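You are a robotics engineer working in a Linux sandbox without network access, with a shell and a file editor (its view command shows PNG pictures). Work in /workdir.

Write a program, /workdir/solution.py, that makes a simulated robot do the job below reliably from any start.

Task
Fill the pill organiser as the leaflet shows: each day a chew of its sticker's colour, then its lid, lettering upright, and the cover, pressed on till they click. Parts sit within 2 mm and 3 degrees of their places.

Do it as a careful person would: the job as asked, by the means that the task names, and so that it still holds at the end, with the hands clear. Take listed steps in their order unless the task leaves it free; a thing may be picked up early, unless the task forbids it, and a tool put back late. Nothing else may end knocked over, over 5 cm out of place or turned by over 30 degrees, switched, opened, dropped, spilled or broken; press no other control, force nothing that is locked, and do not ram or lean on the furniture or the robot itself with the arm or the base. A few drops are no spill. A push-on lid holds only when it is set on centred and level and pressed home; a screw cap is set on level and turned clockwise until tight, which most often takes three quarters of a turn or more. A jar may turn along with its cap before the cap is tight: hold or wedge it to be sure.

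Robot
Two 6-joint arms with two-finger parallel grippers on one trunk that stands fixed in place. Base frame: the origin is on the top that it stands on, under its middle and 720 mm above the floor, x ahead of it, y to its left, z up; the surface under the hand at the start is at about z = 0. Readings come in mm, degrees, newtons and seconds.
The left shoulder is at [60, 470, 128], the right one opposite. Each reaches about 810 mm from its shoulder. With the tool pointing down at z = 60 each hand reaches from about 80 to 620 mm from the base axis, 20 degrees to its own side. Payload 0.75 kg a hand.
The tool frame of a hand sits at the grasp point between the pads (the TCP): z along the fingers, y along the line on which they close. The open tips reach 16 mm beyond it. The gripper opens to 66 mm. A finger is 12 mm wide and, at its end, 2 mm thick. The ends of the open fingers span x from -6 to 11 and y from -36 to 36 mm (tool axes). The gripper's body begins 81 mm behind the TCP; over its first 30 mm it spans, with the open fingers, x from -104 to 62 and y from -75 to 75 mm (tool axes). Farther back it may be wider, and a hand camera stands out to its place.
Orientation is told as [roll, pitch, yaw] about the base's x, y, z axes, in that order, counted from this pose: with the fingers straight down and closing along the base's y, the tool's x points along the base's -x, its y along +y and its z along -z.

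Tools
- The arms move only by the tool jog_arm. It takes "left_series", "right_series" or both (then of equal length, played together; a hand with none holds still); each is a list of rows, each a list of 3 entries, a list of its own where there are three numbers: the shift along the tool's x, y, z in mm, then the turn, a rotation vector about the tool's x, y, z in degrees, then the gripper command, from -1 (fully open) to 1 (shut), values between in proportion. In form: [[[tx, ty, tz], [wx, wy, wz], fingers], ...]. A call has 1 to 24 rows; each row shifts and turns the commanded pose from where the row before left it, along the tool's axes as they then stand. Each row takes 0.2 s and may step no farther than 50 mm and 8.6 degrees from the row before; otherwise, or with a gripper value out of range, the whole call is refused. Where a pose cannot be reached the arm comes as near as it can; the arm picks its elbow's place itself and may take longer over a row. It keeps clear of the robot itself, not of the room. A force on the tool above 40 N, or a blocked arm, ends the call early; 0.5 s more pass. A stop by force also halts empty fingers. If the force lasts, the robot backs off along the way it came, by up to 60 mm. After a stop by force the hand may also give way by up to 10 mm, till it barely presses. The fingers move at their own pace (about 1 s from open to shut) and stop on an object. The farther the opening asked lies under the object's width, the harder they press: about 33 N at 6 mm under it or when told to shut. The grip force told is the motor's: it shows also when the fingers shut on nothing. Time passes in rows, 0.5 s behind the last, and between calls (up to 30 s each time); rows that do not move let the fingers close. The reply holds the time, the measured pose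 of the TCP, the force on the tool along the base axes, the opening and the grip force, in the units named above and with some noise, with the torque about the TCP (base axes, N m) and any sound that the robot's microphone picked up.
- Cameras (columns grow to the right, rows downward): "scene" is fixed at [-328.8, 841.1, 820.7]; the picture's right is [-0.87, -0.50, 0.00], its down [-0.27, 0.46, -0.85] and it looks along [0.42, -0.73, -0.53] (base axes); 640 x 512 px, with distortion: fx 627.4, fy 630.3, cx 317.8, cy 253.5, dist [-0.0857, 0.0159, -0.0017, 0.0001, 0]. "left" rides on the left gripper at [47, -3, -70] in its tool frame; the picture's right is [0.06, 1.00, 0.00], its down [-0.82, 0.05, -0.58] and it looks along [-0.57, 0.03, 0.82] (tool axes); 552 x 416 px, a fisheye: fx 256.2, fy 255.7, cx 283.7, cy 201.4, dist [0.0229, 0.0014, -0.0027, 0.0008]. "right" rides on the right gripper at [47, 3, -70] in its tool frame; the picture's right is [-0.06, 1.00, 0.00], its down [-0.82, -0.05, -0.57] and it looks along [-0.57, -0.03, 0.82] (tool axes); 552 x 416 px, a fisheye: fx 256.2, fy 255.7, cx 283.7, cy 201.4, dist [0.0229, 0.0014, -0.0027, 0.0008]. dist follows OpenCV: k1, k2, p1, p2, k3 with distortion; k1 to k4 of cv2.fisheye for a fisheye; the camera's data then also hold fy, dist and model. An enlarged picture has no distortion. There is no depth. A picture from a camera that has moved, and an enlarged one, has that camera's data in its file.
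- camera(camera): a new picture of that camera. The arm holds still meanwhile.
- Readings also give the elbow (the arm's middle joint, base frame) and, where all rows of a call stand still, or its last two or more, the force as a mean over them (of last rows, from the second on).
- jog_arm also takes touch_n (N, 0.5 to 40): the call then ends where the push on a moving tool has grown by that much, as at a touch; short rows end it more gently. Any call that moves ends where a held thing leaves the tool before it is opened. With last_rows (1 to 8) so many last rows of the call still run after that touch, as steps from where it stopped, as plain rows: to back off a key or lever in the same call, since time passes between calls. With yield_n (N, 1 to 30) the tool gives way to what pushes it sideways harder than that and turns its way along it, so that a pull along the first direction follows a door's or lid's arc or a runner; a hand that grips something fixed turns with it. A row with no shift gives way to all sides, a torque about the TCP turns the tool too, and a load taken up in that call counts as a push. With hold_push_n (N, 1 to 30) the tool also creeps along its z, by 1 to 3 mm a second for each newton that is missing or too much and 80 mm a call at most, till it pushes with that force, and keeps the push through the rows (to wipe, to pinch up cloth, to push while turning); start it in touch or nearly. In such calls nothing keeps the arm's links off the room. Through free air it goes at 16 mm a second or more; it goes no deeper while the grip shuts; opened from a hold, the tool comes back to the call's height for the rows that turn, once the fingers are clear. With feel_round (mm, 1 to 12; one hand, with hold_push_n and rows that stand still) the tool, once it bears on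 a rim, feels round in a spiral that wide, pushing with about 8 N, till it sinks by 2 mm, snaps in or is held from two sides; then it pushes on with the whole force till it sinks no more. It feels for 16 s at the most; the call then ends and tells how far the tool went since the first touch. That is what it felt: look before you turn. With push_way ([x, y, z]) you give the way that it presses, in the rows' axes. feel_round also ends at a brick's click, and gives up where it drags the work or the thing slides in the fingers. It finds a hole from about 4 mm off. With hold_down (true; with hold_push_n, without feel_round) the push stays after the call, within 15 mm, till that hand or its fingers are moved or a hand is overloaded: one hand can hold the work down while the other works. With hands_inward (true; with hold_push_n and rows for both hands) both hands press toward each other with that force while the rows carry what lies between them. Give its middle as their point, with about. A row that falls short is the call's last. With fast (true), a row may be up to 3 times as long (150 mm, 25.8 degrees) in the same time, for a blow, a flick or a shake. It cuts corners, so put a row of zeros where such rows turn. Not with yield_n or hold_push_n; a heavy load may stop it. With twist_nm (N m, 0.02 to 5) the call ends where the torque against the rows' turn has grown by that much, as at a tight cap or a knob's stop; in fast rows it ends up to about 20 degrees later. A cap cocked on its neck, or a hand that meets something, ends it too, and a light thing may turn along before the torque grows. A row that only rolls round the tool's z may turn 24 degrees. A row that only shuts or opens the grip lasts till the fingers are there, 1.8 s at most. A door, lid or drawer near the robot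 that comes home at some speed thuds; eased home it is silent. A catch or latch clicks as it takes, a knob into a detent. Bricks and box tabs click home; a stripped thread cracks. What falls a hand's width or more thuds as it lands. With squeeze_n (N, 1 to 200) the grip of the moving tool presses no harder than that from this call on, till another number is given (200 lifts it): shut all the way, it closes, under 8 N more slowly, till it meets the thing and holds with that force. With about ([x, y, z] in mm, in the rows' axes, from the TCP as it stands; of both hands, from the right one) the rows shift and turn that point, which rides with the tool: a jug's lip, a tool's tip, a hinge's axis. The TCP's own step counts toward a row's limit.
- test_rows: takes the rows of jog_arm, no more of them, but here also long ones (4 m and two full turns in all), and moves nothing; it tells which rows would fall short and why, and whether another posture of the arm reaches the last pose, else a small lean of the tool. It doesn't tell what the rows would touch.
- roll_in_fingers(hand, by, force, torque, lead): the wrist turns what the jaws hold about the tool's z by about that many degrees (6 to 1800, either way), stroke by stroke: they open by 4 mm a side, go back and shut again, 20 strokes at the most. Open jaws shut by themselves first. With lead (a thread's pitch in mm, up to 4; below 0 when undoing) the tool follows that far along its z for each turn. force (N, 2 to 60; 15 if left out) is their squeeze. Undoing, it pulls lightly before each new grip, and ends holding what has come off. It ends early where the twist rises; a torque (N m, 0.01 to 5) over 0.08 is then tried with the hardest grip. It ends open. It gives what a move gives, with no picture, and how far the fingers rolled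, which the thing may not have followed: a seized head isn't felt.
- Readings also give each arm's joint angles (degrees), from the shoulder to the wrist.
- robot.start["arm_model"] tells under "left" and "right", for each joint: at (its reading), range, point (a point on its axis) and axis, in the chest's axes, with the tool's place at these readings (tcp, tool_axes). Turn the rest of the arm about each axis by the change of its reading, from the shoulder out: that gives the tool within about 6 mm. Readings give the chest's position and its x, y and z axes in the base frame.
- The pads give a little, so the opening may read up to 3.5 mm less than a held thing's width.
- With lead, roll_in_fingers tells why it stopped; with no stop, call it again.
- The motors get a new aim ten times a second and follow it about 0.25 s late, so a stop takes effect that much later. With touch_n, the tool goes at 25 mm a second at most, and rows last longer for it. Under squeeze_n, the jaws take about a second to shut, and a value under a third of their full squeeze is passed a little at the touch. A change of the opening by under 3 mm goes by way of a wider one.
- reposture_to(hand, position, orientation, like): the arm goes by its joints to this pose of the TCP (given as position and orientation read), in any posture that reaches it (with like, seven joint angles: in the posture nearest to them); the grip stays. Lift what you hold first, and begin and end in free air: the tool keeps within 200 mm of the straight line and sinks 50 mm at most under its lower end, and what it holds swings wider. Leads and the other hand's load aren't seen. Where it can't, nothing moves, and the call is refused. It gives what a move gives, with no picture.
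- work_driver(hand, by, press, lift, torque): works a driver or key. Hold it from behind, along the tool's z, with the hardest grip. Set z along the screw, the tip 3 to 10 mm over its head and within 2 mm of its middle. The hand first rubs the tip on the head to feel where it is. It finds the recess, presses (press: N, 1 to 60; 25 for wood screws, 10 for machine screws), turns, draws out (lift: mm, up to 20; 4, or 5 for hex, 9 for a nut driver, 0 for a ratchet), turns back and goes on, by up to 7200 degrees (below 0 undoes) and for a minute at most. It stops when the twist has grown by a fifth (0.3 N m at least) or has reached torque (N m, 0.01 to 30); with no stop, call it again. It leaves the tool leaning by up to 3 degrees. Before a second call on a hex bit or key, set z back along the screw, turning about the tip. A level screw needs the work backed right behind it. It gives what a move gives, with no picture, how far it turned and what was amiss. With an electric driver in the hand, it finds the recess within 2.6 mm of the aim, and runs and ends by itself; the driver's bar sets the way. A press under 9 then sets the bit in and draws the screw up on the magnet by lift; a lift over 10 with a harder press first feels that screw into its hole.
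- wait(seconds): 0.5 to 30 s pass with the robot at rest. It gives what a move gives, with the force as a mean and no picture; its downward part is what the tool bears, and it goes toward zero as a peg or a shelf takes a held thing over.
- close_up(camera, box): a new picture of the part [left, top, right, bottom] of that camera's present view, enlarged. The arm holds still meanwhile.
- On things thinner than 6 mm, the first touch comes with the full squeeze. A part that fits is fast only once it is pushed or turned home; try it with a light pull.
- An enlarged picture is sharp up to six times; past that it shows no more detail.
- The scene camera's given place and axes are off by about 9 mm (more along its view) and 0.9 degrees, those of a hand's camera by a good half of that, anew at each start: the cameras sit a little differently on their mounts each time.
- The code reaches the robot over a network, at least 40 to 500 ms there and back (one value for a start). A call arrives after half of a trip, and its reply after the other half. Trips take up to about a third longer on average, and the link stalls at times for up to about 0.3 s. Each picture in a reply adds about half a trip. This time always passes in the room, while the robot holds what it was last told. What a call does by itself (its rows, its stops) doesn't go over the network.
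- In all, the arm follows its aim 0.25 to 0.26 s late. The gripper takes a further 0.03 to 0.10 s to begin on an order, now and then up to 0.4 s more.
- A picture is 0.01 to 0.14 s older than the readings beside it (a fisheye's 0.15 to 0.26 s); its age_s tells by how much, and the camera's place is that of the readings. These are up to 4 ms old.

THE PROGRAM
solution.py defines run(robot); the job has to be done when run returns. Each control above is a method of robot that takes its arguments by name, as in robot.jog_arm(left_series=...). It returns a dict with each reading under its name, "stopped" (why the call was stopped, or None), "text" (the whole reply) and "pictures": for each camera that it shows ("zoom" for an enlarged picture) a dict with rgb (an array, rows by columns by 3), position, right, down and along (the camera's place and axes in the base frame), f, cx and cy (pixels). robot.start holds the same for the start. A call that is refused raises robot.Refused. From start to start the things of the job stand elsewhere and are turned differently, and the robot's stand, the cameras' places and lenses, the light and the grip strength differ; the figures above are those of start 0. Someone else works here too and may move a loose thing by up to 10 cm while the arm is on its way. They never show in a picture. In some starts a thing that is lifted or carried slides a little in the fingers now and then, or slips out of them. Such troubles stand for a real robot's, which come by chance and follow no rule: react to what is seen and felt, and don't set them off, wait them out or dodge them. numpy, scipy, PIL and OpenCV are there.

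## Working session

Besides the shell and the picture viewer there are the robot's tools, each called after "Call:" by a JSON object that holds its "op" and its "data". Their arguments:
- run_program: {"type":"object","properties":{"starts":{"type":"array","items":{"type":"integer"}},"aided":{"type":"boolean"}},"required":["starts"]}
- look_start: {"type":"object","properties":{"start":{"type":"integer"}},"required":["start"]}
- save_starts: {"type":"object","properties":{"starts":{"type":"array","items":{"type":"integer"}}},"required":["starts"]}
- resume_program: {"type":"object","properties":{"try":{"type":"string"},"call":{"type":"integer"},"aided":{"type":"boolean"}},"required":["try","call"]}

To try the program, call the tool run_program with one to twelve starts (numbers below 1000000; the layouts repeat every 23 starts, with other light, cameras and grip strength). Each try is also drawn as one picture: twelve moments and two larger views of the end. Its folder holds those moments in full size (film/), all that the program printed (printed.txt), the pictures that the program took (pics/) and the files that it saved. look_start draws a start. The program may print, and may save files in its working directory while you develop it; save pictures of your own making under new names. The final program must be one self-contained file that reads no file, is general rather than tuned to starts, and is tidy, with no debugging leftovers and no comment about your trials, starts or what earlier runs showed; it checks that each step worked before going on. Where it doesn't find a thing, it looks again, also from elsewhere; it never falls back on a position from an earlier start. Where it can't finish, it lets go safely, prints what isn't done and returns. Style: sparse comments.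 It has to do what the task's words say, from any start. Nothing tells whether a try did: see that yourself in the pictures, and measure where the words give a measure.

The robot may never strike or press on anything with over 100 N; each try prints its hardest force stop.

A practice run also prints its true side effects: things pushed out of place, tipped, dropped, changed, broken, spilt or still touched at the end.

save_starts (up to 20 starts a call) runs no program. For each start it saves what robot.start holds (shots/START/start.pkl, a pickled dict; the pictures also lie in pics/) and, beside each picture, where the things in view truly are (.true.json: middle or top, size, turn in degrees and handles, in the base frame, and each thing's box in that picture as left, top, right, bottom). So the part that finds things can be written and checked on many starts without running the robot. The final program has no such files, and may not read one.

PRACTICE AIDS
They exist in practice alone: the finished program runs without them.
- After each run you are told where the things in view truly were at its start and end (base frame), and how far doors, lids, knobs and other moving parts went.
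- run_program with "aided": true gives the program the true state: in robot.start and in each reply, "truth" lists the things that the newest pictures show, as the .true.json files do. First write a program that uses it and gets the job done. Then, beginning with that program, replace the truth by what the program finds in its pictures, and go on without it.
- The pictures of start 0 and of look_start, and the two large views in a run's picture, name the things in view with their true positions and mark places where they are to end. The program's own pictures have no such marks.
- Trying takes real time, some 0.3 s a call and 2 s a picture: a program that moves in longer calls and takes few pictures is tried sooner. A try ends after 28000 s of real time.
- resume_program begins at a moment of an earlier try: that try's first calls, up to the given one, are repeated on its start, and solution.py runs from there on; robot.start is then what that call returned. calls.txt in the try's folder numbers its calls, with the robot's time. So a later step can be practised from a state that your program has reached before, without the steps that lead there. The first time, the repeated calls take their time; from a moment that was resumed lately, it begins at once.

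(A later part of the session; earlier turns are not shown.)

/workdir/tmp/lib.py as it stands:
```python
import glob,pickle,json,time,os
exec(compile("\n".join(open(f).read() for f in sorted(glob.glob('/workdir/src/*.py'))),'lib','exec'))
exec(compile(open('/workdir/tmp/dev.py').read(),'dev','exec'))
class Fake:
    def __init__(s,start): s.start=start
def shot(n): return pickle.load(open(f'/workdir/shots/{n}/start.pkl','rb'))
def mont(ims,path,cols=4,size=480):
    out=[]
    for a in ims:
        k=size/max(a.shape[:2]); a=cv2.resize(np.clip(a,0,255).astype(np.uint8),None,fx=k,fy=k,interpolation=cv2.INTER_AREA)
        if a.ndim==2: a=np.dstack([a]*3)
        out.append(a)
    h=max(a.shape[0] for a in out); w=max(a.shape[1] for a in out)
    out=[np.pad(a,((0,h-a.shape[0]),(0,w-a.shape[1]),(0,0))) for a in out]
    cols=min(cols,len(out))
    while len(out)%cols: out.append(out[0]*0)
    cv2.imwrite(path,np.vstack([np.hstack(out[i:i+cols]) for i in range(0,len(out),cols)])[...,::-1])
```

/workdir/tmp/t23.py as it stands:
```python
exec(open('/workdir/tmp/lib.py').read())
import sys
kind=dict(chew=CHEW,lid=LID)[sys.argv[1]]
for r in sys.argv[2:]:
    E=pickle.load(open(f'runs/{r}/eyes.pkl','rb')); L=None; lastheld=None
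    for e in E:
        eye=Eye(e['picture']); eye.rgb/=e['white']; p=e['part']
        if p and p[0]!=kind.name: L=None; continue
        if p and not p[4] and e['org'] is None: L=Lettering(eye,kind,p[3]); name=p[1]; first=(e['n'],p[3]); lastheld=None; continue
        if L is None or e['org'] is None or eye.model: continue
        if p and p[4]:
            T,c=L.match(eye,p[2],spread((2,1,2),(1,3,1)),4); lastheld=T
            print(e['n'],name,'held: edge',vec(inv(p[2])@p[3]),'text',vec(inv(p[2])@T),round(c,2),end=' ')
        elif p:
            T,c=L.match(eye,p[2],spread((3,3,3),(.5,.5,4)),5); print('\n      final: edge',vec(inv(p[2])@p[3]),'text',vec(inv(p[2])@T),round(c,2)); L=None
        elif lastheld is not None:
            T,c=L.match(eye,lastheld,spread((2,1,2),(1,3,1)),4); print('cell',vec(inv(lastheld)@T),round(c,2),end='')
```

```bash
cd /workdir && python3 tmp/t23.py lid 016_start0 016_start1 | sed 's/  */ /g'; awk '/DONE Sunday/{p=1} p' runs/016_start0/trace.txt | cut -c1-150; grep -E "EVENT" runs/016_start[01]/trace.txt | cut -c10-110
```

```text
267 Monday held: edge [-0.8 -0. 0.6 -0.3 -0.1 0.2] text [-0.1 -0. 0.3 -0.5 -0.7 -0.1] 0.98 
 final: edge [ 0.3 0. 0.7 0.2 -0.1 -0.4] text [ 0.5 0.1 0.2 0.1 -0.1 -0.4] 0.98
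293 Tuesday held: edge [-0.7 0.1 0.7 0.3 -0.3 0. ] text [-0.3 0. 0.5 0.5 -0.1 -0.2] 0.96 
 final: edge [ 0.3 -0.1 0.6 0.2 -0. -0. ] text [ 0.5 -0.1 0.3 0.4 0.4 -0.1] 1.0
314 Wednesday held: edge [ 0.2 -0. 0.1 -0.6 -0. -0. ] text [ 3.8 -0.7 0.1 -0. -0.1 0.3] 0.33 
 final: edge [0.3 0.2 0.1 0.1 0. 0.2] text [-2.6 0.5 0.5 0. -0. 7.2] 0.38
332 Thursday held: edge [-0.3 -0.1 0.6 -0.2 1.3 -0.3] text [ 0.1 0.1 1.1 0.2 0. -0.3] 0.92 
 final: edge [-2.5 0. 0.7 0.4 -0.1 0. ] text [-0.5 0. -0.1 0.1 -0.3 -0. ] 0.98
358 Friday held: edge [-0.1 0. 0.3 -0. -0.6 0.2] text [ 0.3 0.1 -0.2 -0.1 0. -0. ] 0.97 
 final: edge [ 0.1 -0.2 0.8 0.3 -0.1 -0.2] text [ 0.4 -0.2 0.1 -0.1 0. -0.4] 0.99
379 Saturday held: edge [-0.3 0. 0.5 0.2 -0.5 0.1] text [-0.2 0.2 0.1 0.8 0.2 0.1] 0.99 
 final: edge [ 0.2 -0.2 0.8 0.3 -0.1 -0.3] text [ 0.5 -0.1 -0.2 0.4 -0.3 -0.2] 0.99
398 Sunday held: edge [-0.3 -0.1 1.6 -0. -0.7 0.1] text [-0.1 -0. 1.6 0.3 0. 0.3] 0.99 
 final: edge [ 0.1 -0.2 0.9 0.4 -0.2 -0.1] text [ 0.3 -0.3 0.6 -0. -0.2 0. ] 1.0
306 Monday held: edge [-0.1 -0.1 -0.1 -0.5 0.3 -0. ] text [ 0.6 -0.3 -0.7 -1.3 -1.1 -0.8] 0.89 
 final: edge [ 0.1 0.1 0.7 0.2 -0. 0. ] text [ 0.3 -0. 0.1 -0.3 -0.1 -0.6] 0.94
338 Tuesday held: edge [ 1. -0.1 0.4 -0.8 -1. 0. ] text [-0.8 0.1 -0.8 -0.7 2.7 0.2] 0.88 
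 final: edge [-0.5 -0. 0.7 0. 0.1 0.2] text [-0.9 0. -0.2 0. 0.5 0.2] 0.96
363 Wednesday held: edge [ 0.6 -0.1 -0.5 -0.4 -0.8 -0.6] text [ 3.7 4. -0.2 0.3 -0. 0.9] 0.03 
 final: edge [-0.5 -0. 0.8 0.1 0. 0.4] text [ 3.3 5.4 -0.8 0. -0. 7.9] 0.11
393 Thursday held: edge [-1.6 0.1 -0.8 0.4 0.7 -0.4] text [-1.9 0.1 -0.3 0.2 1.4 -0.2] 0.87 
 final: edge [ 0.2 -0.1 0.7 0.2 0. -0.1] text [ 0.2 -0.2 0.4 0. 0.3 -0.1] 0.9
416 Friday held: edge [-0.9 0.2 1.2 0.2 0.5 -0.1] text [-1.5 0. 1.7 -0.2 1.6 -0.4] 0.91 
 final: edge [ 0.1 -0.1 0.7 0.3 0. 0. ] text [-0.1 -0.3 0.6 -0.1 0.5 -0.4] 0.93
456 Saturday held: edge [-1.4 -0.1 0.4 -0.2 1.1 -0.2] text [-1.1 0. 0.7 0. 0.4 -0.4] 0.92 
 final: edge [-0.6 -0. 0.5 0.1 0.2 0.1] text [-0.1 -0. 0.9 -0. 0.1 -0.1] 0.91
[406] DONE Sunday lid 6 [ 0.1 -0.2  0.9  0.4 -0.2 -0.1] truth [-0.  0. 37.] yaw 0 tilt 0
[406] PLAN clear cover right (0, 0) [452. -48. 102.] -> [336.3 -87.2  23.   90.3]
[408]   REFUSED right hand would fall short: row 1, 2, 3, 4, 5, 6, 7, 8, 9, 10 (row 1: joint 6 at its end (1 is at the shoulder); short by 147.0 mm an
[408] PLAN clear cover right (0, 0) [452. -48. 102.] -> [336.3 -87.2  23.  -89.7]
[410]   REFUSED right hand would fall short: row 1, 2, 3, 4, 5, 6 (row 1: joint 6 at its end (1 is at the shoulder); short by 145.0 mm and 126.0 degre
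[410] PLAN clear cover right (0, -8) [452. -48. 102.] -> [336.3 -87.2  23.   90.3]
[412]   REFUSED right hand would fall short: row 1, 2, 3, 4, 5, 6, 7, 8, 9, 10 (row 1: joint 6 at its end (1 is at the shoulder); short by 143.0 mm an
[412] PLAN clear cover right (0, -8) [452. -48. 102.] -> [336.3 -87.2  23.  -89.7]
[414]   REFUSED right hand would fall short: row 1, 2, 3, 4, 5, 6 (row 1: joint 6 at its end (1 is at the shoulder); short by 141.0 mm and 124.0 degre
[414] PLAN clear cover right (0, 8) [452. -48. -78.] -> [336.3 -87.2  23.   90.3]
[419]   measure clear cover 0.98 300 [ 5.8  4.2 -0.4  0.1 -0.9  0.3]
[421]   measure clear cover 0.92 268 [ 2.4 -0.2  0.4  0.3 -0.2  0.2]
[426]   settle 1.25
[428]   settle 0.51
[429]   fingers 0.0 gap 54.4 moved [-0.2 -0.4  1.7 -0.  -0.   0. ] elbow 55
[429]   pick True clear cover 54.4 [-0.4  0.  -0.5  0.  -0.1  0. ]
[431]   measure clear cover 0.99 262 [-0.7 -0.4  1.7 -0.2 -0.4  0.1]
[434]   org True 0.86 156 [1.  0.6 0.2 0.1 0.2 0.2]
[434]   on seat [-0.1 -0.2 30.3 -0.8 -0.2  0. ]
[436]   org True 0.91 190 [-0.2 -0.  -0.8 -0.1  0.3 -0.1]
[436]   on seat [ 1.8  0.6 25.4 -0.5 -0.4  0.1]
[439]   settle 0.48
[441]   EVENT snap stopped in row 3 (right hand): it sank and bears again, or is held from two sides; the commanded pose is now t
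[442]   fingers 66.0 gap 66.0 moved [ 0.1  0.   0.  -0.1  0.   0. ] elbow 75
[445]   org True 0.90 118 [ 0.2 -0.2  0.2  0.   0.3  0.1]
[445] DONE clear cover 3 None truth [ 0.  0. 35.] yaw 0 tilt 0
start0/trace.txt:[275]   EVENT snap stopped in row 3 (right hand): it sank and bears again, or is hel
start0/trace.txt:[297]   EVENT snap stopped in row 3 (right hand): it sank and bears again, or is hel
start0/trace.txt:[317]   EVENT snap stopped in row 3 (right hand): it sank and bears again, or is hel
start0/trace.txt:[337]   EVENT snap stopped in row 3 (right hand): it sank and bears again, or is hel
start0/trace.txt:[361]   EVENT snap stopped in row 3 (right hand): it sank and bears again, or is hel
start0/trace.txt:[383]   EVENT snap stopped in row 3 (right hand): it sank and bears again, or is hel
start0/trace.txt:[402]   EVENT snap stopped in row 3 (right hand): it sank and bears again, or is hel
start0/trace.txt:[441]   EVENT snap stopped in row 3 (right hand): it sank and bears again, or is hel
start1/trace.txt:[310]   EVENT snap stopped in row 3 (right hand): it sank and bears again, or is hel
start1/trace.txt:[343]   EVENT snap stopped in row 3 (right hand): it sank and bears again, or is hel
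start1/trace.txt:[374]   EVENT snap stopped in row 3 (right hand): it sank and bears again, or is hel
start1/trace.txt:[399]   EVENT snap stopped in row 3 (right hand): it sank and bears again, or is hel
start1/trace.txt:[421]   EVENT snap stopped in row 3 (right hand): it sank and bears again, or is hel
start1/trace.txt:[459]   EVENT snap stopped in row 3 (right hand): it sank and bears again, or is hel
```

```bash
cd /workdir && ls src tmp runs && wc -l src/*.py && cat src/10_geom.py src/20_shapes.py src/30_eye.py
```

```text
runs:
003_start6
004_start14
005_start14
006_start1
007_start3
008_start11
009_start0
009_start5
010_start0
011_start0
012_start0
013_start1
013_start12
013_start2
013_start21
013_start3
013_start4
013_start7
013_start8
014_start0
014_start1
014_start12
015_start1
016_start0
016_start1
016_start12
017_start1
017_start12
018_start0
018_start1
018_start12
019_start0
019_start1
019_start12
020_start1

src:
10_geom.py
20_shapes.py
30_eye.py
35_find.py
40_arm.py
50_world.py
55_table.py
60_job.py

tmp:
30_eye.bak
a.png
b.png
base0.py
base1.py
boxpnp.py
cal1.pkl
cal1.py
cal2.py
cal3.pkl
cal3.py
cam.py
dev.py
e1.py
e2.py
e3.py
e4.py
e5.py
e6.py
e7.py
fing.py
fric.py
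geo1.pkl
geo1.py
geo2.pkl
geo2.py
geo3.py
hover.pkl
kin.py
layouts.pkl
lib.py
m_005_start14.png
m_006_start1.png
mk.sh
mont.py
o.txt
ov.py
rp.py
scene0.png
scene1.png
t1.py
t10.py
t11.py
t12.py
t13.py
t14.py
t15.py
t16.py
t17.py
t18.py
t19.py
t2.py
t20.py
t21.py
t22.py
t23.py
t24.py
t25.py
t3.py
t4.py
t5.py
t6.py
t7.py
t8.py
t9.py
trace.py
trk.py
zf.py
   90 src/10_geom.py
  193 src/20_shapes.py
  184 src/30_eye.py
  208 src/35_find.py
  266 src/40_arm.py
   65 src/50_world.py
   62 src/55_table.py
  377 src/60_job.py
 1445 total
"""Fills the weekly pill organiser: a chew for each day, the seven lids, then the clear cover.

Lengths are in mm, angles in radians, poses are 4 x 4 matrices. Every part is found with the hand
cameras and placed by comparing it with the organiser in one and the same picture.
"""
import itertools

import cv2
import numpy as np
from scipy import ndimage
from scipy.spatial.transform import Rotation

DEG = np.pi / 180
DOWN = np.diag([-1.0, 1.0, -1.0])
DAYS = ["Monday", "Tuesday", "Wednesday", "Thursday", "Friday", "Saturday", "Sunday"]


class Trouble(Exception):
    """A step did not work out."""


# ---------------------------------------------------------------- poses

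def turn(vector):
    return cv2.Rodrigues(np.array(vector, float))[0]


def pose(place=(0, 0, 0), axes=None):
    T = np.eye(4)
    T[:3, 3] = place
    if axes is not None:
        T[:3, :3] = axes
    return T


def flat(x, y, z=0.0, yaw=0.0):
    return pose((x, y, z), turn((0, 0, yaw)))


def inv(T):
    return pose(-T[:3, :3].T @ T[:3, 3], T[:3, :3].T)


def apply(T, points):
    return np.asarray(points, float) @ T[:3, :3].T + T[:3, 3]


def step(v):
    return pose(v[:3], turn(v[3:]))


def unstep(T):
    return np.r_[T[:3, 3], Rotation.from_matrix(T[:3, :3]).as_rotvec()]


def raised(T, height):
    return pose((0, 0, height)) @ T


def heading(T):
    return np.arctan2(T[1, 0] - T[0, 1], T[0, 0] + T[1, 1])


def levelled(T):
    return flat(*T[:3, 3], heading(T))


def wrap(angle, period=2 * np.pi):
    return (angle + period / 2) % period - period / 2


def apart(a, b):
    """The level distance and the turn between two poses."""
    return np.linalg.norm((a - b)[:2, 3]), abs(wrap(heading(a) - heading(b)))


def unit(v):
    return v / (np.linalg.norm(v, axis=-1, keepdims=True) + 1e-12)


def square_up(axes):
    u, _, v = np.linalg.svd(np.array(axes, float).T)
    return u @ v


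def spread(shift, angle):
    """Standard deviations of a pose, given in mm and degrees."""
    return np.r_[np.broadcast_to(shift, 3), np.broadcast_to(angle, 3) * DEG]


# ---------------------------------------------------------------- shapes
# An edge point is a row of: place (3), tangent (3), outward normal (3), sign of the outward step
# in brightness, weight, channel. A solid is six planes (outward normal, distance).

BRIGHT, TINT = 0, 1
TIP = np.array([4.2, 0.0, 16.0])
CELL_X, PITCH, FLOOR, RIM, SHOULDER = 12.0, 36.0, 9.0, 35.0, 23.0
CHEW_TOP, PLUG, LID_TOP, COVER_TOP = 14.0, 6.0, 15.0, 25.0
BAR = (9.1, -20.7, -17.6, 15.4)


def cell_y(day):
    return (3 - day) * PITCH


def sticker(day):
    return np.array([-29.6, cell_y(day) - 11.5, 17.0])


def block(x0, x1, y0, y1, z0, z1):
    return np.c_[np.vstack([np.eye(3), -np.eye(3)]), [x1, y1, z1, -x0, -y0, -z0]][None]


def carried(T, solids, grow=0.0):
    normal = solids[..., :3] @ T[:3, :3].T
    return np.concatenate([normal, (solids[..., 3] + normal @ T[:3, 3] + grow)[..., None]], -1)


def hidden(points, eye, solids):
    way = (eye - points) @ solids[..., :3].transpose(0, 2, 1)
    room = solids[:, None, :, 3] - points @ solids[..., :3].transpose(0, 2, 1)
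    at = room / np.where(np.abs(way) < 1e-9, 1e-9, way)
    enter = np.where(way < -1e-9, at, 0).max(-1).clip(0)
    leave = np.where(way >= -1e-9, at, 1).min(-1).clip(None, 1)
    return (leave > enter).any(0)


def line(a, b, out, gap, trim=1.5):
    a, b = np.array(a, float), np.array(b, float)
    length = np.linalg.norm(b - a)
    along = (b - a) / length
    at = np.linspace(trim, length - trim, max(2, int(length / gap)))
    return np.c_[a + at[:, None] * along, np.tile(np.r_[along, out], (len(at), 1))]


def frame(x0, x1, y0, y1, z, gap, trim=1.5):
    return np.vstack([line((x0, y0, z), (x1, y0, z), (0, -1, 0), gap, trim),
                      line((x1, y0, z), (x1, y1, z), (1, 0, 0), gap, trim),
                      line((x0, y1, z), (x1, y1, z), (0, 1, 0), gap, trim),
                      line((x0, y0, z), (x0, y1, z), (-1, 0, 0), gap, trim)])


def tagged(edges, sign, weight=1.0, channel=BRIGHT):
    return np.c_[edges, np.tile([sign, weight, channel], (len(edges), 1))]


def facing_away(edges, eye):
    return edges[((eye - edges[:, :3]) * edges[:, 6:9]).sum(1) < 0]


def outline(half, z0, z1, radius, eye, gap):
    """The silhouette of a box with rounded edges, as seen from the eye."""
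    core = np.r_[half, (z1 - z0) / 2] - radius
    middle = np.array([0, 0, (z0 + z1) / 2])
    found = [np.zeros((0, 9))]
    for k, a, b in itertools.product(range(3), (1, -1), (1, -1)):
        along, one, two = np.eye(3)[k], a * np.eye(3)[k - 1], b * np.eye(3)[k - 2]
        corner = middle + (one + two) * core
        view = eye - corner
        view -= along * (view @ along)
        side, sine = unit(np.cross(along, view)), radius / np.linalg.norm(view)
        for way in (side, -side):
            out = way * np.sqrt(1 - sine ** 2) + unit(view) * sine
            if out @ one >= 0 and out @ two >= 0:
                at = corner + radius * out
                found.append(line(at - along * core, at + along * core, out, gap, 0.5))
    return np.vstack(found)


def finger_edges(gap):
    found = []
    for side in (1, -1):
        mirror, y = np.array([1, side, 1]), gap / 2 - 0.1
        for start, way, length, out in (((9.2, y + 1.7, 16), (0.2, 0.444, -1), 38, (1, 0, 0)),
                                        ((9.2, y, 16), (-1, 0, 0), 10, (0, -1, 0)),
                                        ((-0.8, y, 16), (-0.358, 0.1, -1), 48, (0, -1, 0))):
            a = np.array(start) * mirror
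            found.append(line(a, a + length * np.array(way) * mirror, np.array(out) * mirror, 1.5))
    return tagged(np.vstack(found), 1)


def finger_solids(gap):
    y = gap / 2
    planes = np.array([(1, 0, 0.2, 12.4), (-1, 0, 0.358, 6.5), (0, 1, 0.444, y + 8.8),
                       (0, -1, -0.1, -y - 1.6), (0, 0, 1, 16), (0, 0, -1, 40)])
    planes /= np.linalg.norm(planes[:, :3], axis=1)[:, None]
    one = np.vstack([planes[None], block(-28, 29, y + 5, y + 26, -85, -34)])
    return np.vstack([one, one * [1, -1, 1, 1]])


ORGANISER = np.vstack([block(-47, 47, -139, 139, 0, 15), block(-16, 40, -132, 132, 0, SHOULDER),
                       block(-12, 36, -128, 128, 0, RIM)])


def cell_walls(day):
    y = cell_y(day)
    return np.vstack([block(-12, -8, y - 20, y + 20, 0, RIM), block(32, 36, y - 20, y + 20, 0, RIM),
                      block(-12, 36, y - 20, y - 16, 0, RIM), block(-12, 36, y + 16, y + 20, 0, RIM)])


def hand_points(opening):
    fingers = [(x, side * (opening / 2 + out), 16 - up) for side in (1, -1) for up in (0, 6, 14, 28, 48)
               for x in (-0.8 - 0.358 * up, 4.2, 9.2 + 0.2 * up) for out in (0, 1.7 + 0.444 * up)]
    body = list(itertools.product((-104, -50, 10, 62), (-75, -25, 25, 75), (-81, -120)))
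    return np.array(fingers + body + [(70, -20, -55), (70, 20, -55)])


def organiser_edges(eye):
    angle = np.arange(20) * np.pi / 10
    ring = np.c_[np.cos(angle), np.sin(angle), 0 * angle]
    found, gap = [], np.clip(eye[2] / 110, 1.2, 2.5)
    for day in range(7):
        found.append(tagged(frame(-8, 32, cell_y(day) - 16, cell_y(day) + 16, RIM, gap), 1))
        found.append(tagged(np.c_[sticker(day) + 4.72 * ring, np.cross([0, 0, 1], ring), ring], 1))
    strip, shoulder = frame(-40, -16, -132, 132, 16, 3), frame(-16, 40, -132, 132, SHOULDER, 3)
    found += [tagged(frame(-12, 36, -128, 128, RIM, gap), -1, 0.4),
              tagged(facing_away(strip[strip[:, 6] < 1], eye), -1, 0.5),
              tagged(facing_away(shoulder[shoulder[:, 6] > -1], eye), -1, 0.5),
              tagged(facing_away(frame(-47, 47, -139, 139, 15, 4), eye), 1, 0.2)]
    edges = np.vstack(found)
    return edges[~hidden(edges[:, :3], eye, carried(np.eye(4), ORGANISER, -0.1))]


def chew_edges(eye):
    rim = outline((9, 9), 0, CHEW_TOP, 2.0, eye, 0.6)
    edges = tagged(rim, -1, 1, TINT)
    edges[edges[:, 2] < 2, 10] = 0.4
    return edges


def lid_edges(eye):
    cap = outline((17, 24), PLUG, LID_TOP, 1.2, eye, 1.0)
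    near = frame(-16.4, 16.4, -23.4, 23.4, LID_TOP - 0.2, 1.0, 2.5)
    near = near[((eye - near[:, :3]) * near[:, 6:9]).sum(1) > 0]
    bar = frame(-BAR[0], BAR[0], BAR[1], BAR[2], BAR[3], 0.8, 0.6)
    return np.vstack([tagged(cap[cap[:, 2] > PLUG + 1.3], -1, 1, TINT), tagged(near, -1, 0.15), tagged(bar, 1, 0.8, TINT)])


def cover_edges(eye):
    edges = tagged(outline((132, 28), 0, COVER_TOP, 0.5, eye, 1.5), -1, 1, TINT)
    edges[edges[:, 2] < 2, 10] = 0.4
    return edges


def corners(half, top, margin=0.0):
    return np.array(list(itertools.product((-1, 1), (-1, 1), (0, 1)))) * [half[0] + margin, half[1] + margin, top]


def patch(x, y, z, count=9):
    return np.array(list(itertools.product(np.linspace(*x, count), np.linspace(*y, count), [z])))


class Kind:
    """A sort of part. It stands on z = 0 of its frame, and the fingers close along its y."""

    def __init__(self, name, half, top, solid, edges, turns, hues, rest, depth, opening, squeeze, lean):
        self.name, self.half, self.top, self.solid, self.edges = name, np.array(half), top, solid, edges
        self.turns, self.hues, self.rest = turns, hues, rest
        self.depth, self.opening, self.squeeze, self.lean = depth, opening, squeeze, lean
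        self.width, self.pivot = 2 * half[1], np.array([0, 0, top - 2])

    def alike(self, place):
        return [place @ flat(0, 0, 0, 2 * np.pi * k / self.turns) for k in range(self.turns)]

    def seat(self, day):
        return flat(CELL_X, cell_y(day), self.rest, -np.pi / 2)

    def grasp(self, yaw, tilt):
        """The hand's pose in the part's frame."""
        return flat(0, 0, self.top - self.depth, yaw * DEG) @ pose(axes=turn((0, tilt * DEG, 0)) @ DOWN) @ pose(-TIP)


CHEW = Kind("chew", (9, 9), CHEW_TOP, block(-9, 9, -9, 9, 0, CHEW_TOP), chew_edges, turns=4,
            hues={"pink": 340, "brown": 17, "green": 103},
            rest=FLOOR, depth=4.5, opening=32, squeeze=4.5, lean=15)
LID = Kind("lid", (17, 24), LID_TOP,
           np.vstack([block(-17, 17, -24, 24, PLUG, LID_TOP), block(-15.6, 15.6, -19.6, 19.6, 0, PLUG)]),
           lid_edges, turns=1, hues=dict(zip(DAYS, (2, 25, 51, 126, 181, 222, 273))),
           rest=RIM - PLUG, depth=5.5, opening=60, squeeze=25, lean=22)
COVER = Kind("cover", (132, 28), COVER_TOP, block(-132, 132, -28, 28, 0, COVER_TOP), cover_edges, turns=2, hues={},
             rest=SHOULDER, depth=12, opening=66, squeeze=30, lean=30)


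# ---------------------------------------------------------------- pictures

def sample(image, at):
    at = at.astype(np.float32)
    return cv2.remap(image, at[..., 0], at[..., 1], cv2.INTER_LINEAR, borderMode=cv2.BORDER_REPLICATE)


class Eye:
    """A picture with its lens, the camera's place and the solids that block its view."""

    def __init__(self, picture):
        self.rgb = cv2.GaussianBlur(picture["rgb"].astype(np.float32), (0, 0), 0.9)
        self.grey = self.rgb.mean(2)
        self.size = np.array(self.rgb.shape[1::-1])
        self.focal = np.array([picture["f"], picture.get("fy", picture["f"])])
        self.centre = np.array([picture["cx"], picture["cy"]]) - 0.5
        self.model, self.dist = picture.get("model"), picture.get("dist")
        self.place = pose(picture["position"], square_up([picture[k] for k in ("right", "down", "along")]))
        self.blockers = np.zeros((0, 6, 4))

    def project(self, X):
        k = self.dist
        if self.model == "fisheye":
            r = np.hypot(X[..., 0], X[..., 1]) + 1e-9
            t = np.arctan2(r, X[..., 2])
            t = t * (1 + k[0] * t ** 2 + k[1] * t ** 4 + k[2] * t ** 6 + k[3] * t ** 8)
            return X[..., :2] * (t / r)[..., None] * self.focal + self.centre
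        a = X[..., :2] / np.maximum(X[..., 2:], 1e-3)
        if self.model:
            r2 = np.minimum((a ** 2).sum(-1, keepdims=True), 1.5)
            a = a * (1 + k[0] * r2 + k[1] * r2 ** 2)
        return a * self.focal + self.centre

    def shows(self, X, margin=4):
        at = self.project(X)
        inside = (at > margin).all(-1) & (at < self.size - 1 - margin).all(-1)
        return inside & (X[..., 2] > 0.5 * np.linalg.norm(X, axis=-1))

    def colours(self, points):
        """The colours at these points of the room, and whether each is in view."""
        X = apply(inv(self.place), np.reshape(points, (-1, 3)))
        at = self.project(X)
        seen = self.shows(X)
        if self.model == "fisheye":
            seen &= np.hypot(*(at - self.centre).T) < 268
        seen[seen] = ~hidden(X[seen], np.zeros(3), self.blockers)
        shape = np.shape(points)[:-1]
        rgb = sample(self.rgb, at.reshape(-1, shape[-1], 2))
        return rgb.reshape(*shape, 3), seen.reshape(shape)

    def tint(self, colour, ground):
        """How far each pixel leans from the ground's hue toward the colour, whatever the shade."""
        ground = unit(np.asarray(ground, float))
        way = unit(colour - (colour @ ground) * ground)
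        lean = self.rgb @ way / (np.linalg.norm(self.rgb, axis=2) + 12)
        return (150 * lean / (unit(colour) @ way) + 40).clip(0, 255).astype(np.float32)

    def haze(self, inside, outside):
        """The mix of colours that best tells the one set of samples from the other."""
        inside, outside = np.log(inside + 10), np.log(outside + 10)
        step_in = np.median(inside, 0) - np.median(outside, 0)
        way = np.linalg.solve(np.cov(inside.T) + np.cov(outside.T) + 0.03 ** 2 * np.eye(3), step_in)
        level = (np.log(cv2.GaussianBlur(self.rgb, (0, 0), 0.8) + 10) - np.median(outside, 0)) @ way
        return (110 * level / (step_in @ way + 1e-9) + 60).clip(0, 255).astype(np.float32)


class Fit:
    """Moves a shape till its edges lie on those of a picture. Poses are in the camera's frame."""

    def __init__(self, eye, shape, guess, sigma, reach, pivot=(0, 0, 0), tint=None, blockers=None):
        self.eye, self.shape, self.pivot, self.tint = eye, shape, np.array(pivot, float), tint
        self.blockers = eye.blockers if blockers is None else blockers
        self.pose, self.info, self.share, self.count, self.score = guess, np.zeros((6, 6)), 0.0, 0, 0
        self.scale = eye.focal[0] / np.linalg.norm(apply(guess, pivot))
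        prior, v, about = np.diag(1 / np.square(sigma)), np.zeros(6), pose(pivot)
        first = int(np.clip(reach * self.scale, 4, 60))
        for stage, span in enumerate([first] + [s for s in (16, 8) if s < 0.7 * first] + [5, 3, 3]):
            edges, seen, normal, weight, shift = self.search(span, stage == 0)
            if (weight > 0).sum() < 8:
                return
            width = max(0.5, 0.15 * span)
            for k in range(6):
                miss, slope = self.misses(edges, seen, normal)
                odd = (miss - shift) / (2 * width) if k == 0 else miss / width
                w = weight / (1 + odd ** 2) ** 2
                self.info = (slope.T * w) @ slope
                v = v + np.linalg.solve(self.info + prior, slope.T @ (w * miss) - prior @ v)
                self.pose = guess @ about @ step(v) @ inv(about)
        self.edges, self.agree = edges, (weight > 0) & (np.abs(miss) < max(1.0, 0.25 * self.scale))
        self.count, self.share = int(self.agree.sum()), np.average(self.agree, weights=edges[:, 10])
        self.score = (self.agree - 0.4) @ edges[:, 10]

    def misses(self, edges, seen, normal):
        X = apply(self.pose, edges[:, :3])
        at = self.eye.project(X)
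        pull = np.stack([((self.eye.project(X + 0.01 * axis) - at) * normal).sum(1) * 100
                         for axis in self.pose[:3, :3].T], 1)
        return ((seen - at) * normal).sum(1), np.c_[pull, np.cross(edges[:, :3] - self.pivot, pull)]

    def search(self, span, coarse):
        eye, R = self.eye, self.pose[:3, :3]
        edges = self.shape(inv(self.pose)[:3, 3])
        X = apply(self.pose, edges[:, :3])
        keep = eye.shows(X) & ~hidden(X, np.zeros(3), self.blockers)
        edges, X = edges[keep], X[keep]
        if len(edges) < 8:
            return edges, None, None, np.zeros(0), None
        at = eye.project(X)
        along = unit(eye.project(X + 0.1 * edges[:, 3:6] @ R.T) - at)
        normal = along[:, ::-1] * [1, -1]
        normal *= np.sign(((eye.project(X + 0.1 * edges[:, 6:9] @ R.T) - at) * normal).sum(1) + 1e-12)[:, None]
        offsets = np.arange(-span - 1, span + 1.1, 0.5)
        across, tinted = at[:, None] + offsets[:, None] * normal[:, None], edges[:, 11] == TINT

        def profile(image):
            return np.mean([sample(image, across + a * along[:, None]) for a in (-1.5, 0, 1.5)], 0)

        level = np.where(tinted[:, None], profile(self.tint), profile(eye.grey)) if tinted.any() else profile(eye.grey)
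        rise = (level[:, 3:-1] - level[:, 1:-3]) * edges[:, 9:10]
        contrast = 4 * rise / (level[:, 4:] + level[:, :-4] + 20)
        if span <= 3 and tinted.any():
            # The tint tells which edge it is, but the step in plain colour tells better where it lies.
            rgb = profile(eye.rgb)[tinted]
            rise[tinted] = change = np.linalg.norm(rgb[:, 3:-1] - rgb[:, 1:-3], axis=2)
            contrast[tinted] = contrast[tinted].max(1, keepdims=True) * change / (change.max(1, keepdims=True) + 1e-6)
        score, offsets, rows = np.sqrt(contrast.clip(0, 0.4)), offsets[2:-2], np.arange(len(edges))
        shift, width = np.zeros(len(edges)), 0.7 * span
        if coarse:
            grid = np.stack(np.meshgrid(*[np.linspace(-span, span, min(2 * span + 1, 49))] * 2), -1).reshape(-1, 2)
            grid = grid[np.hypot(*grid.T) <= span]
            column = np.rint(2 * (grid @ normal.T + span)).astype(int).clip(0, len(offsets) - 1)
            votes = ndimage.gaussian_filter1d(score, 1.5 + 0.1 * span, axis=1)[rows, column] @ edges[:, 10]
            shift, width = normal @ grid[votes.argmax()], 2.5 + 0.15 * span
        peak = (rise[:, 1:-1] >= rise[:, :-2]) & (rise[:, 1:-1] > rise[:, 2:]) & (contrast[:, 1:-1] > 0.03)
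        merit = peak * score[:, 1:-1] * np.exp(-0.5 * ((offsets[1:-1] - shift[:, None]) / width) ** 2)
        best = merit.argmax(1) + 1
        a, b, c = (rise[rows, best + k] for k in (-1, 0, 1))
        found = offsets[best] + (0.25 * (a - c) / np.minimum(a - 2 * b + c, -1e-6)).clip(-0.5, 0.5)
        weight = (merit.max(1) > 0.02) * edges[:, 10] * (contrast[rows, best] / 0.15).clip(0, 1)
        return edges, at + found[:, None] * normal, normal, weight, shift


class Lettering:
    """The print on a part's top, kept from a clear view to find the part again where its outline is hidden."""

    def __init__(self, eye, kind, place):
        self.top, self.pitch = kind.top, kind.half.min() / 36
        self.grid = plan_grid((0, 0), np.round(0.68 * kind.half), self.pitch, kind.top)
        self.marks = self.read(eye, place, self.grid)
        # Light and blur differ between pictures, so any mix of these counts as the same print.
        x, y, marks = self.grid[..., 0], self.grid[..., 1], self.marks
        forms = [marks, cv2.GaussianBlur(marks, (0, 0), 1), cv2.GaussianBlur(marks, (0, 0), 2), marks ** 2]
        shades = [x ** 0, x, y, x * x, x * y, y * y]
        self.shades = np.linalg.qr(np.reshape(shades, (6, -1)).T)[0]
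        self.forms = np.linalg.qr(np.reshape(shades + forms + [marks * x, marks * y], (12, -1)).T)[0]

    @staticmethod
    def read(eye, place, grid):
        return sample(eye.rgb, eye.project(apply(place, grid))).min(2)

    def match(self, eye, guess, sigma, reach):
        """The part's pose in the camera's frame, and how alike the print looks there."""
        wide = plan_grid((0, 0), self.grid[-1, -1, :2] + reach, self.pitch, self.top)
        about, starts = pose((0, 0, self.top)), []
        for yaw in np.arange(-2, 3) * sigma[5]:
            turned = flat(0, 0, 0, yaw)
            likeness = cv2.matchTemplate(self.read(eye, guess @ turned, wide), self.marks, cv2.TM_CCOEFF_NORMED)
            shift = wide[np.unravel_index(likeness.argmax(), likeness.shape)] - self.grid[0, 0]
            starts.append((likeness.max(), unstep(turned @ pose(shift))))
        v, prior = max(starts, key=lambda start: start[0])[1], np.diag(1 / np.square(sigma))

        def unlike(v):
            found = self.read(eye, guess @ about @ step(v) @ inv(about), self.grid).ravel()
            found = unit(found - self.shades @ (found @ self.shades))
            return found - self.forms @ (found @ self.forms)

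        for _ in range(8):
            miss = unlike(v)
            slope = np.stack([(unlike(v + d) - unlike(v - d)) / (2 * d.max()) for d in np.diag(spread(0.1, 0.6))], 1)
            weight = 150 / (miss @ miss + 0.005)
            v = v - np.linalg.solve(weight * slope.T @ slope + prior, weight * slope.T @ miss + prior @ v)
        return guess @ about @ step(v) @ inv(about), 1 - miss @ miss
```

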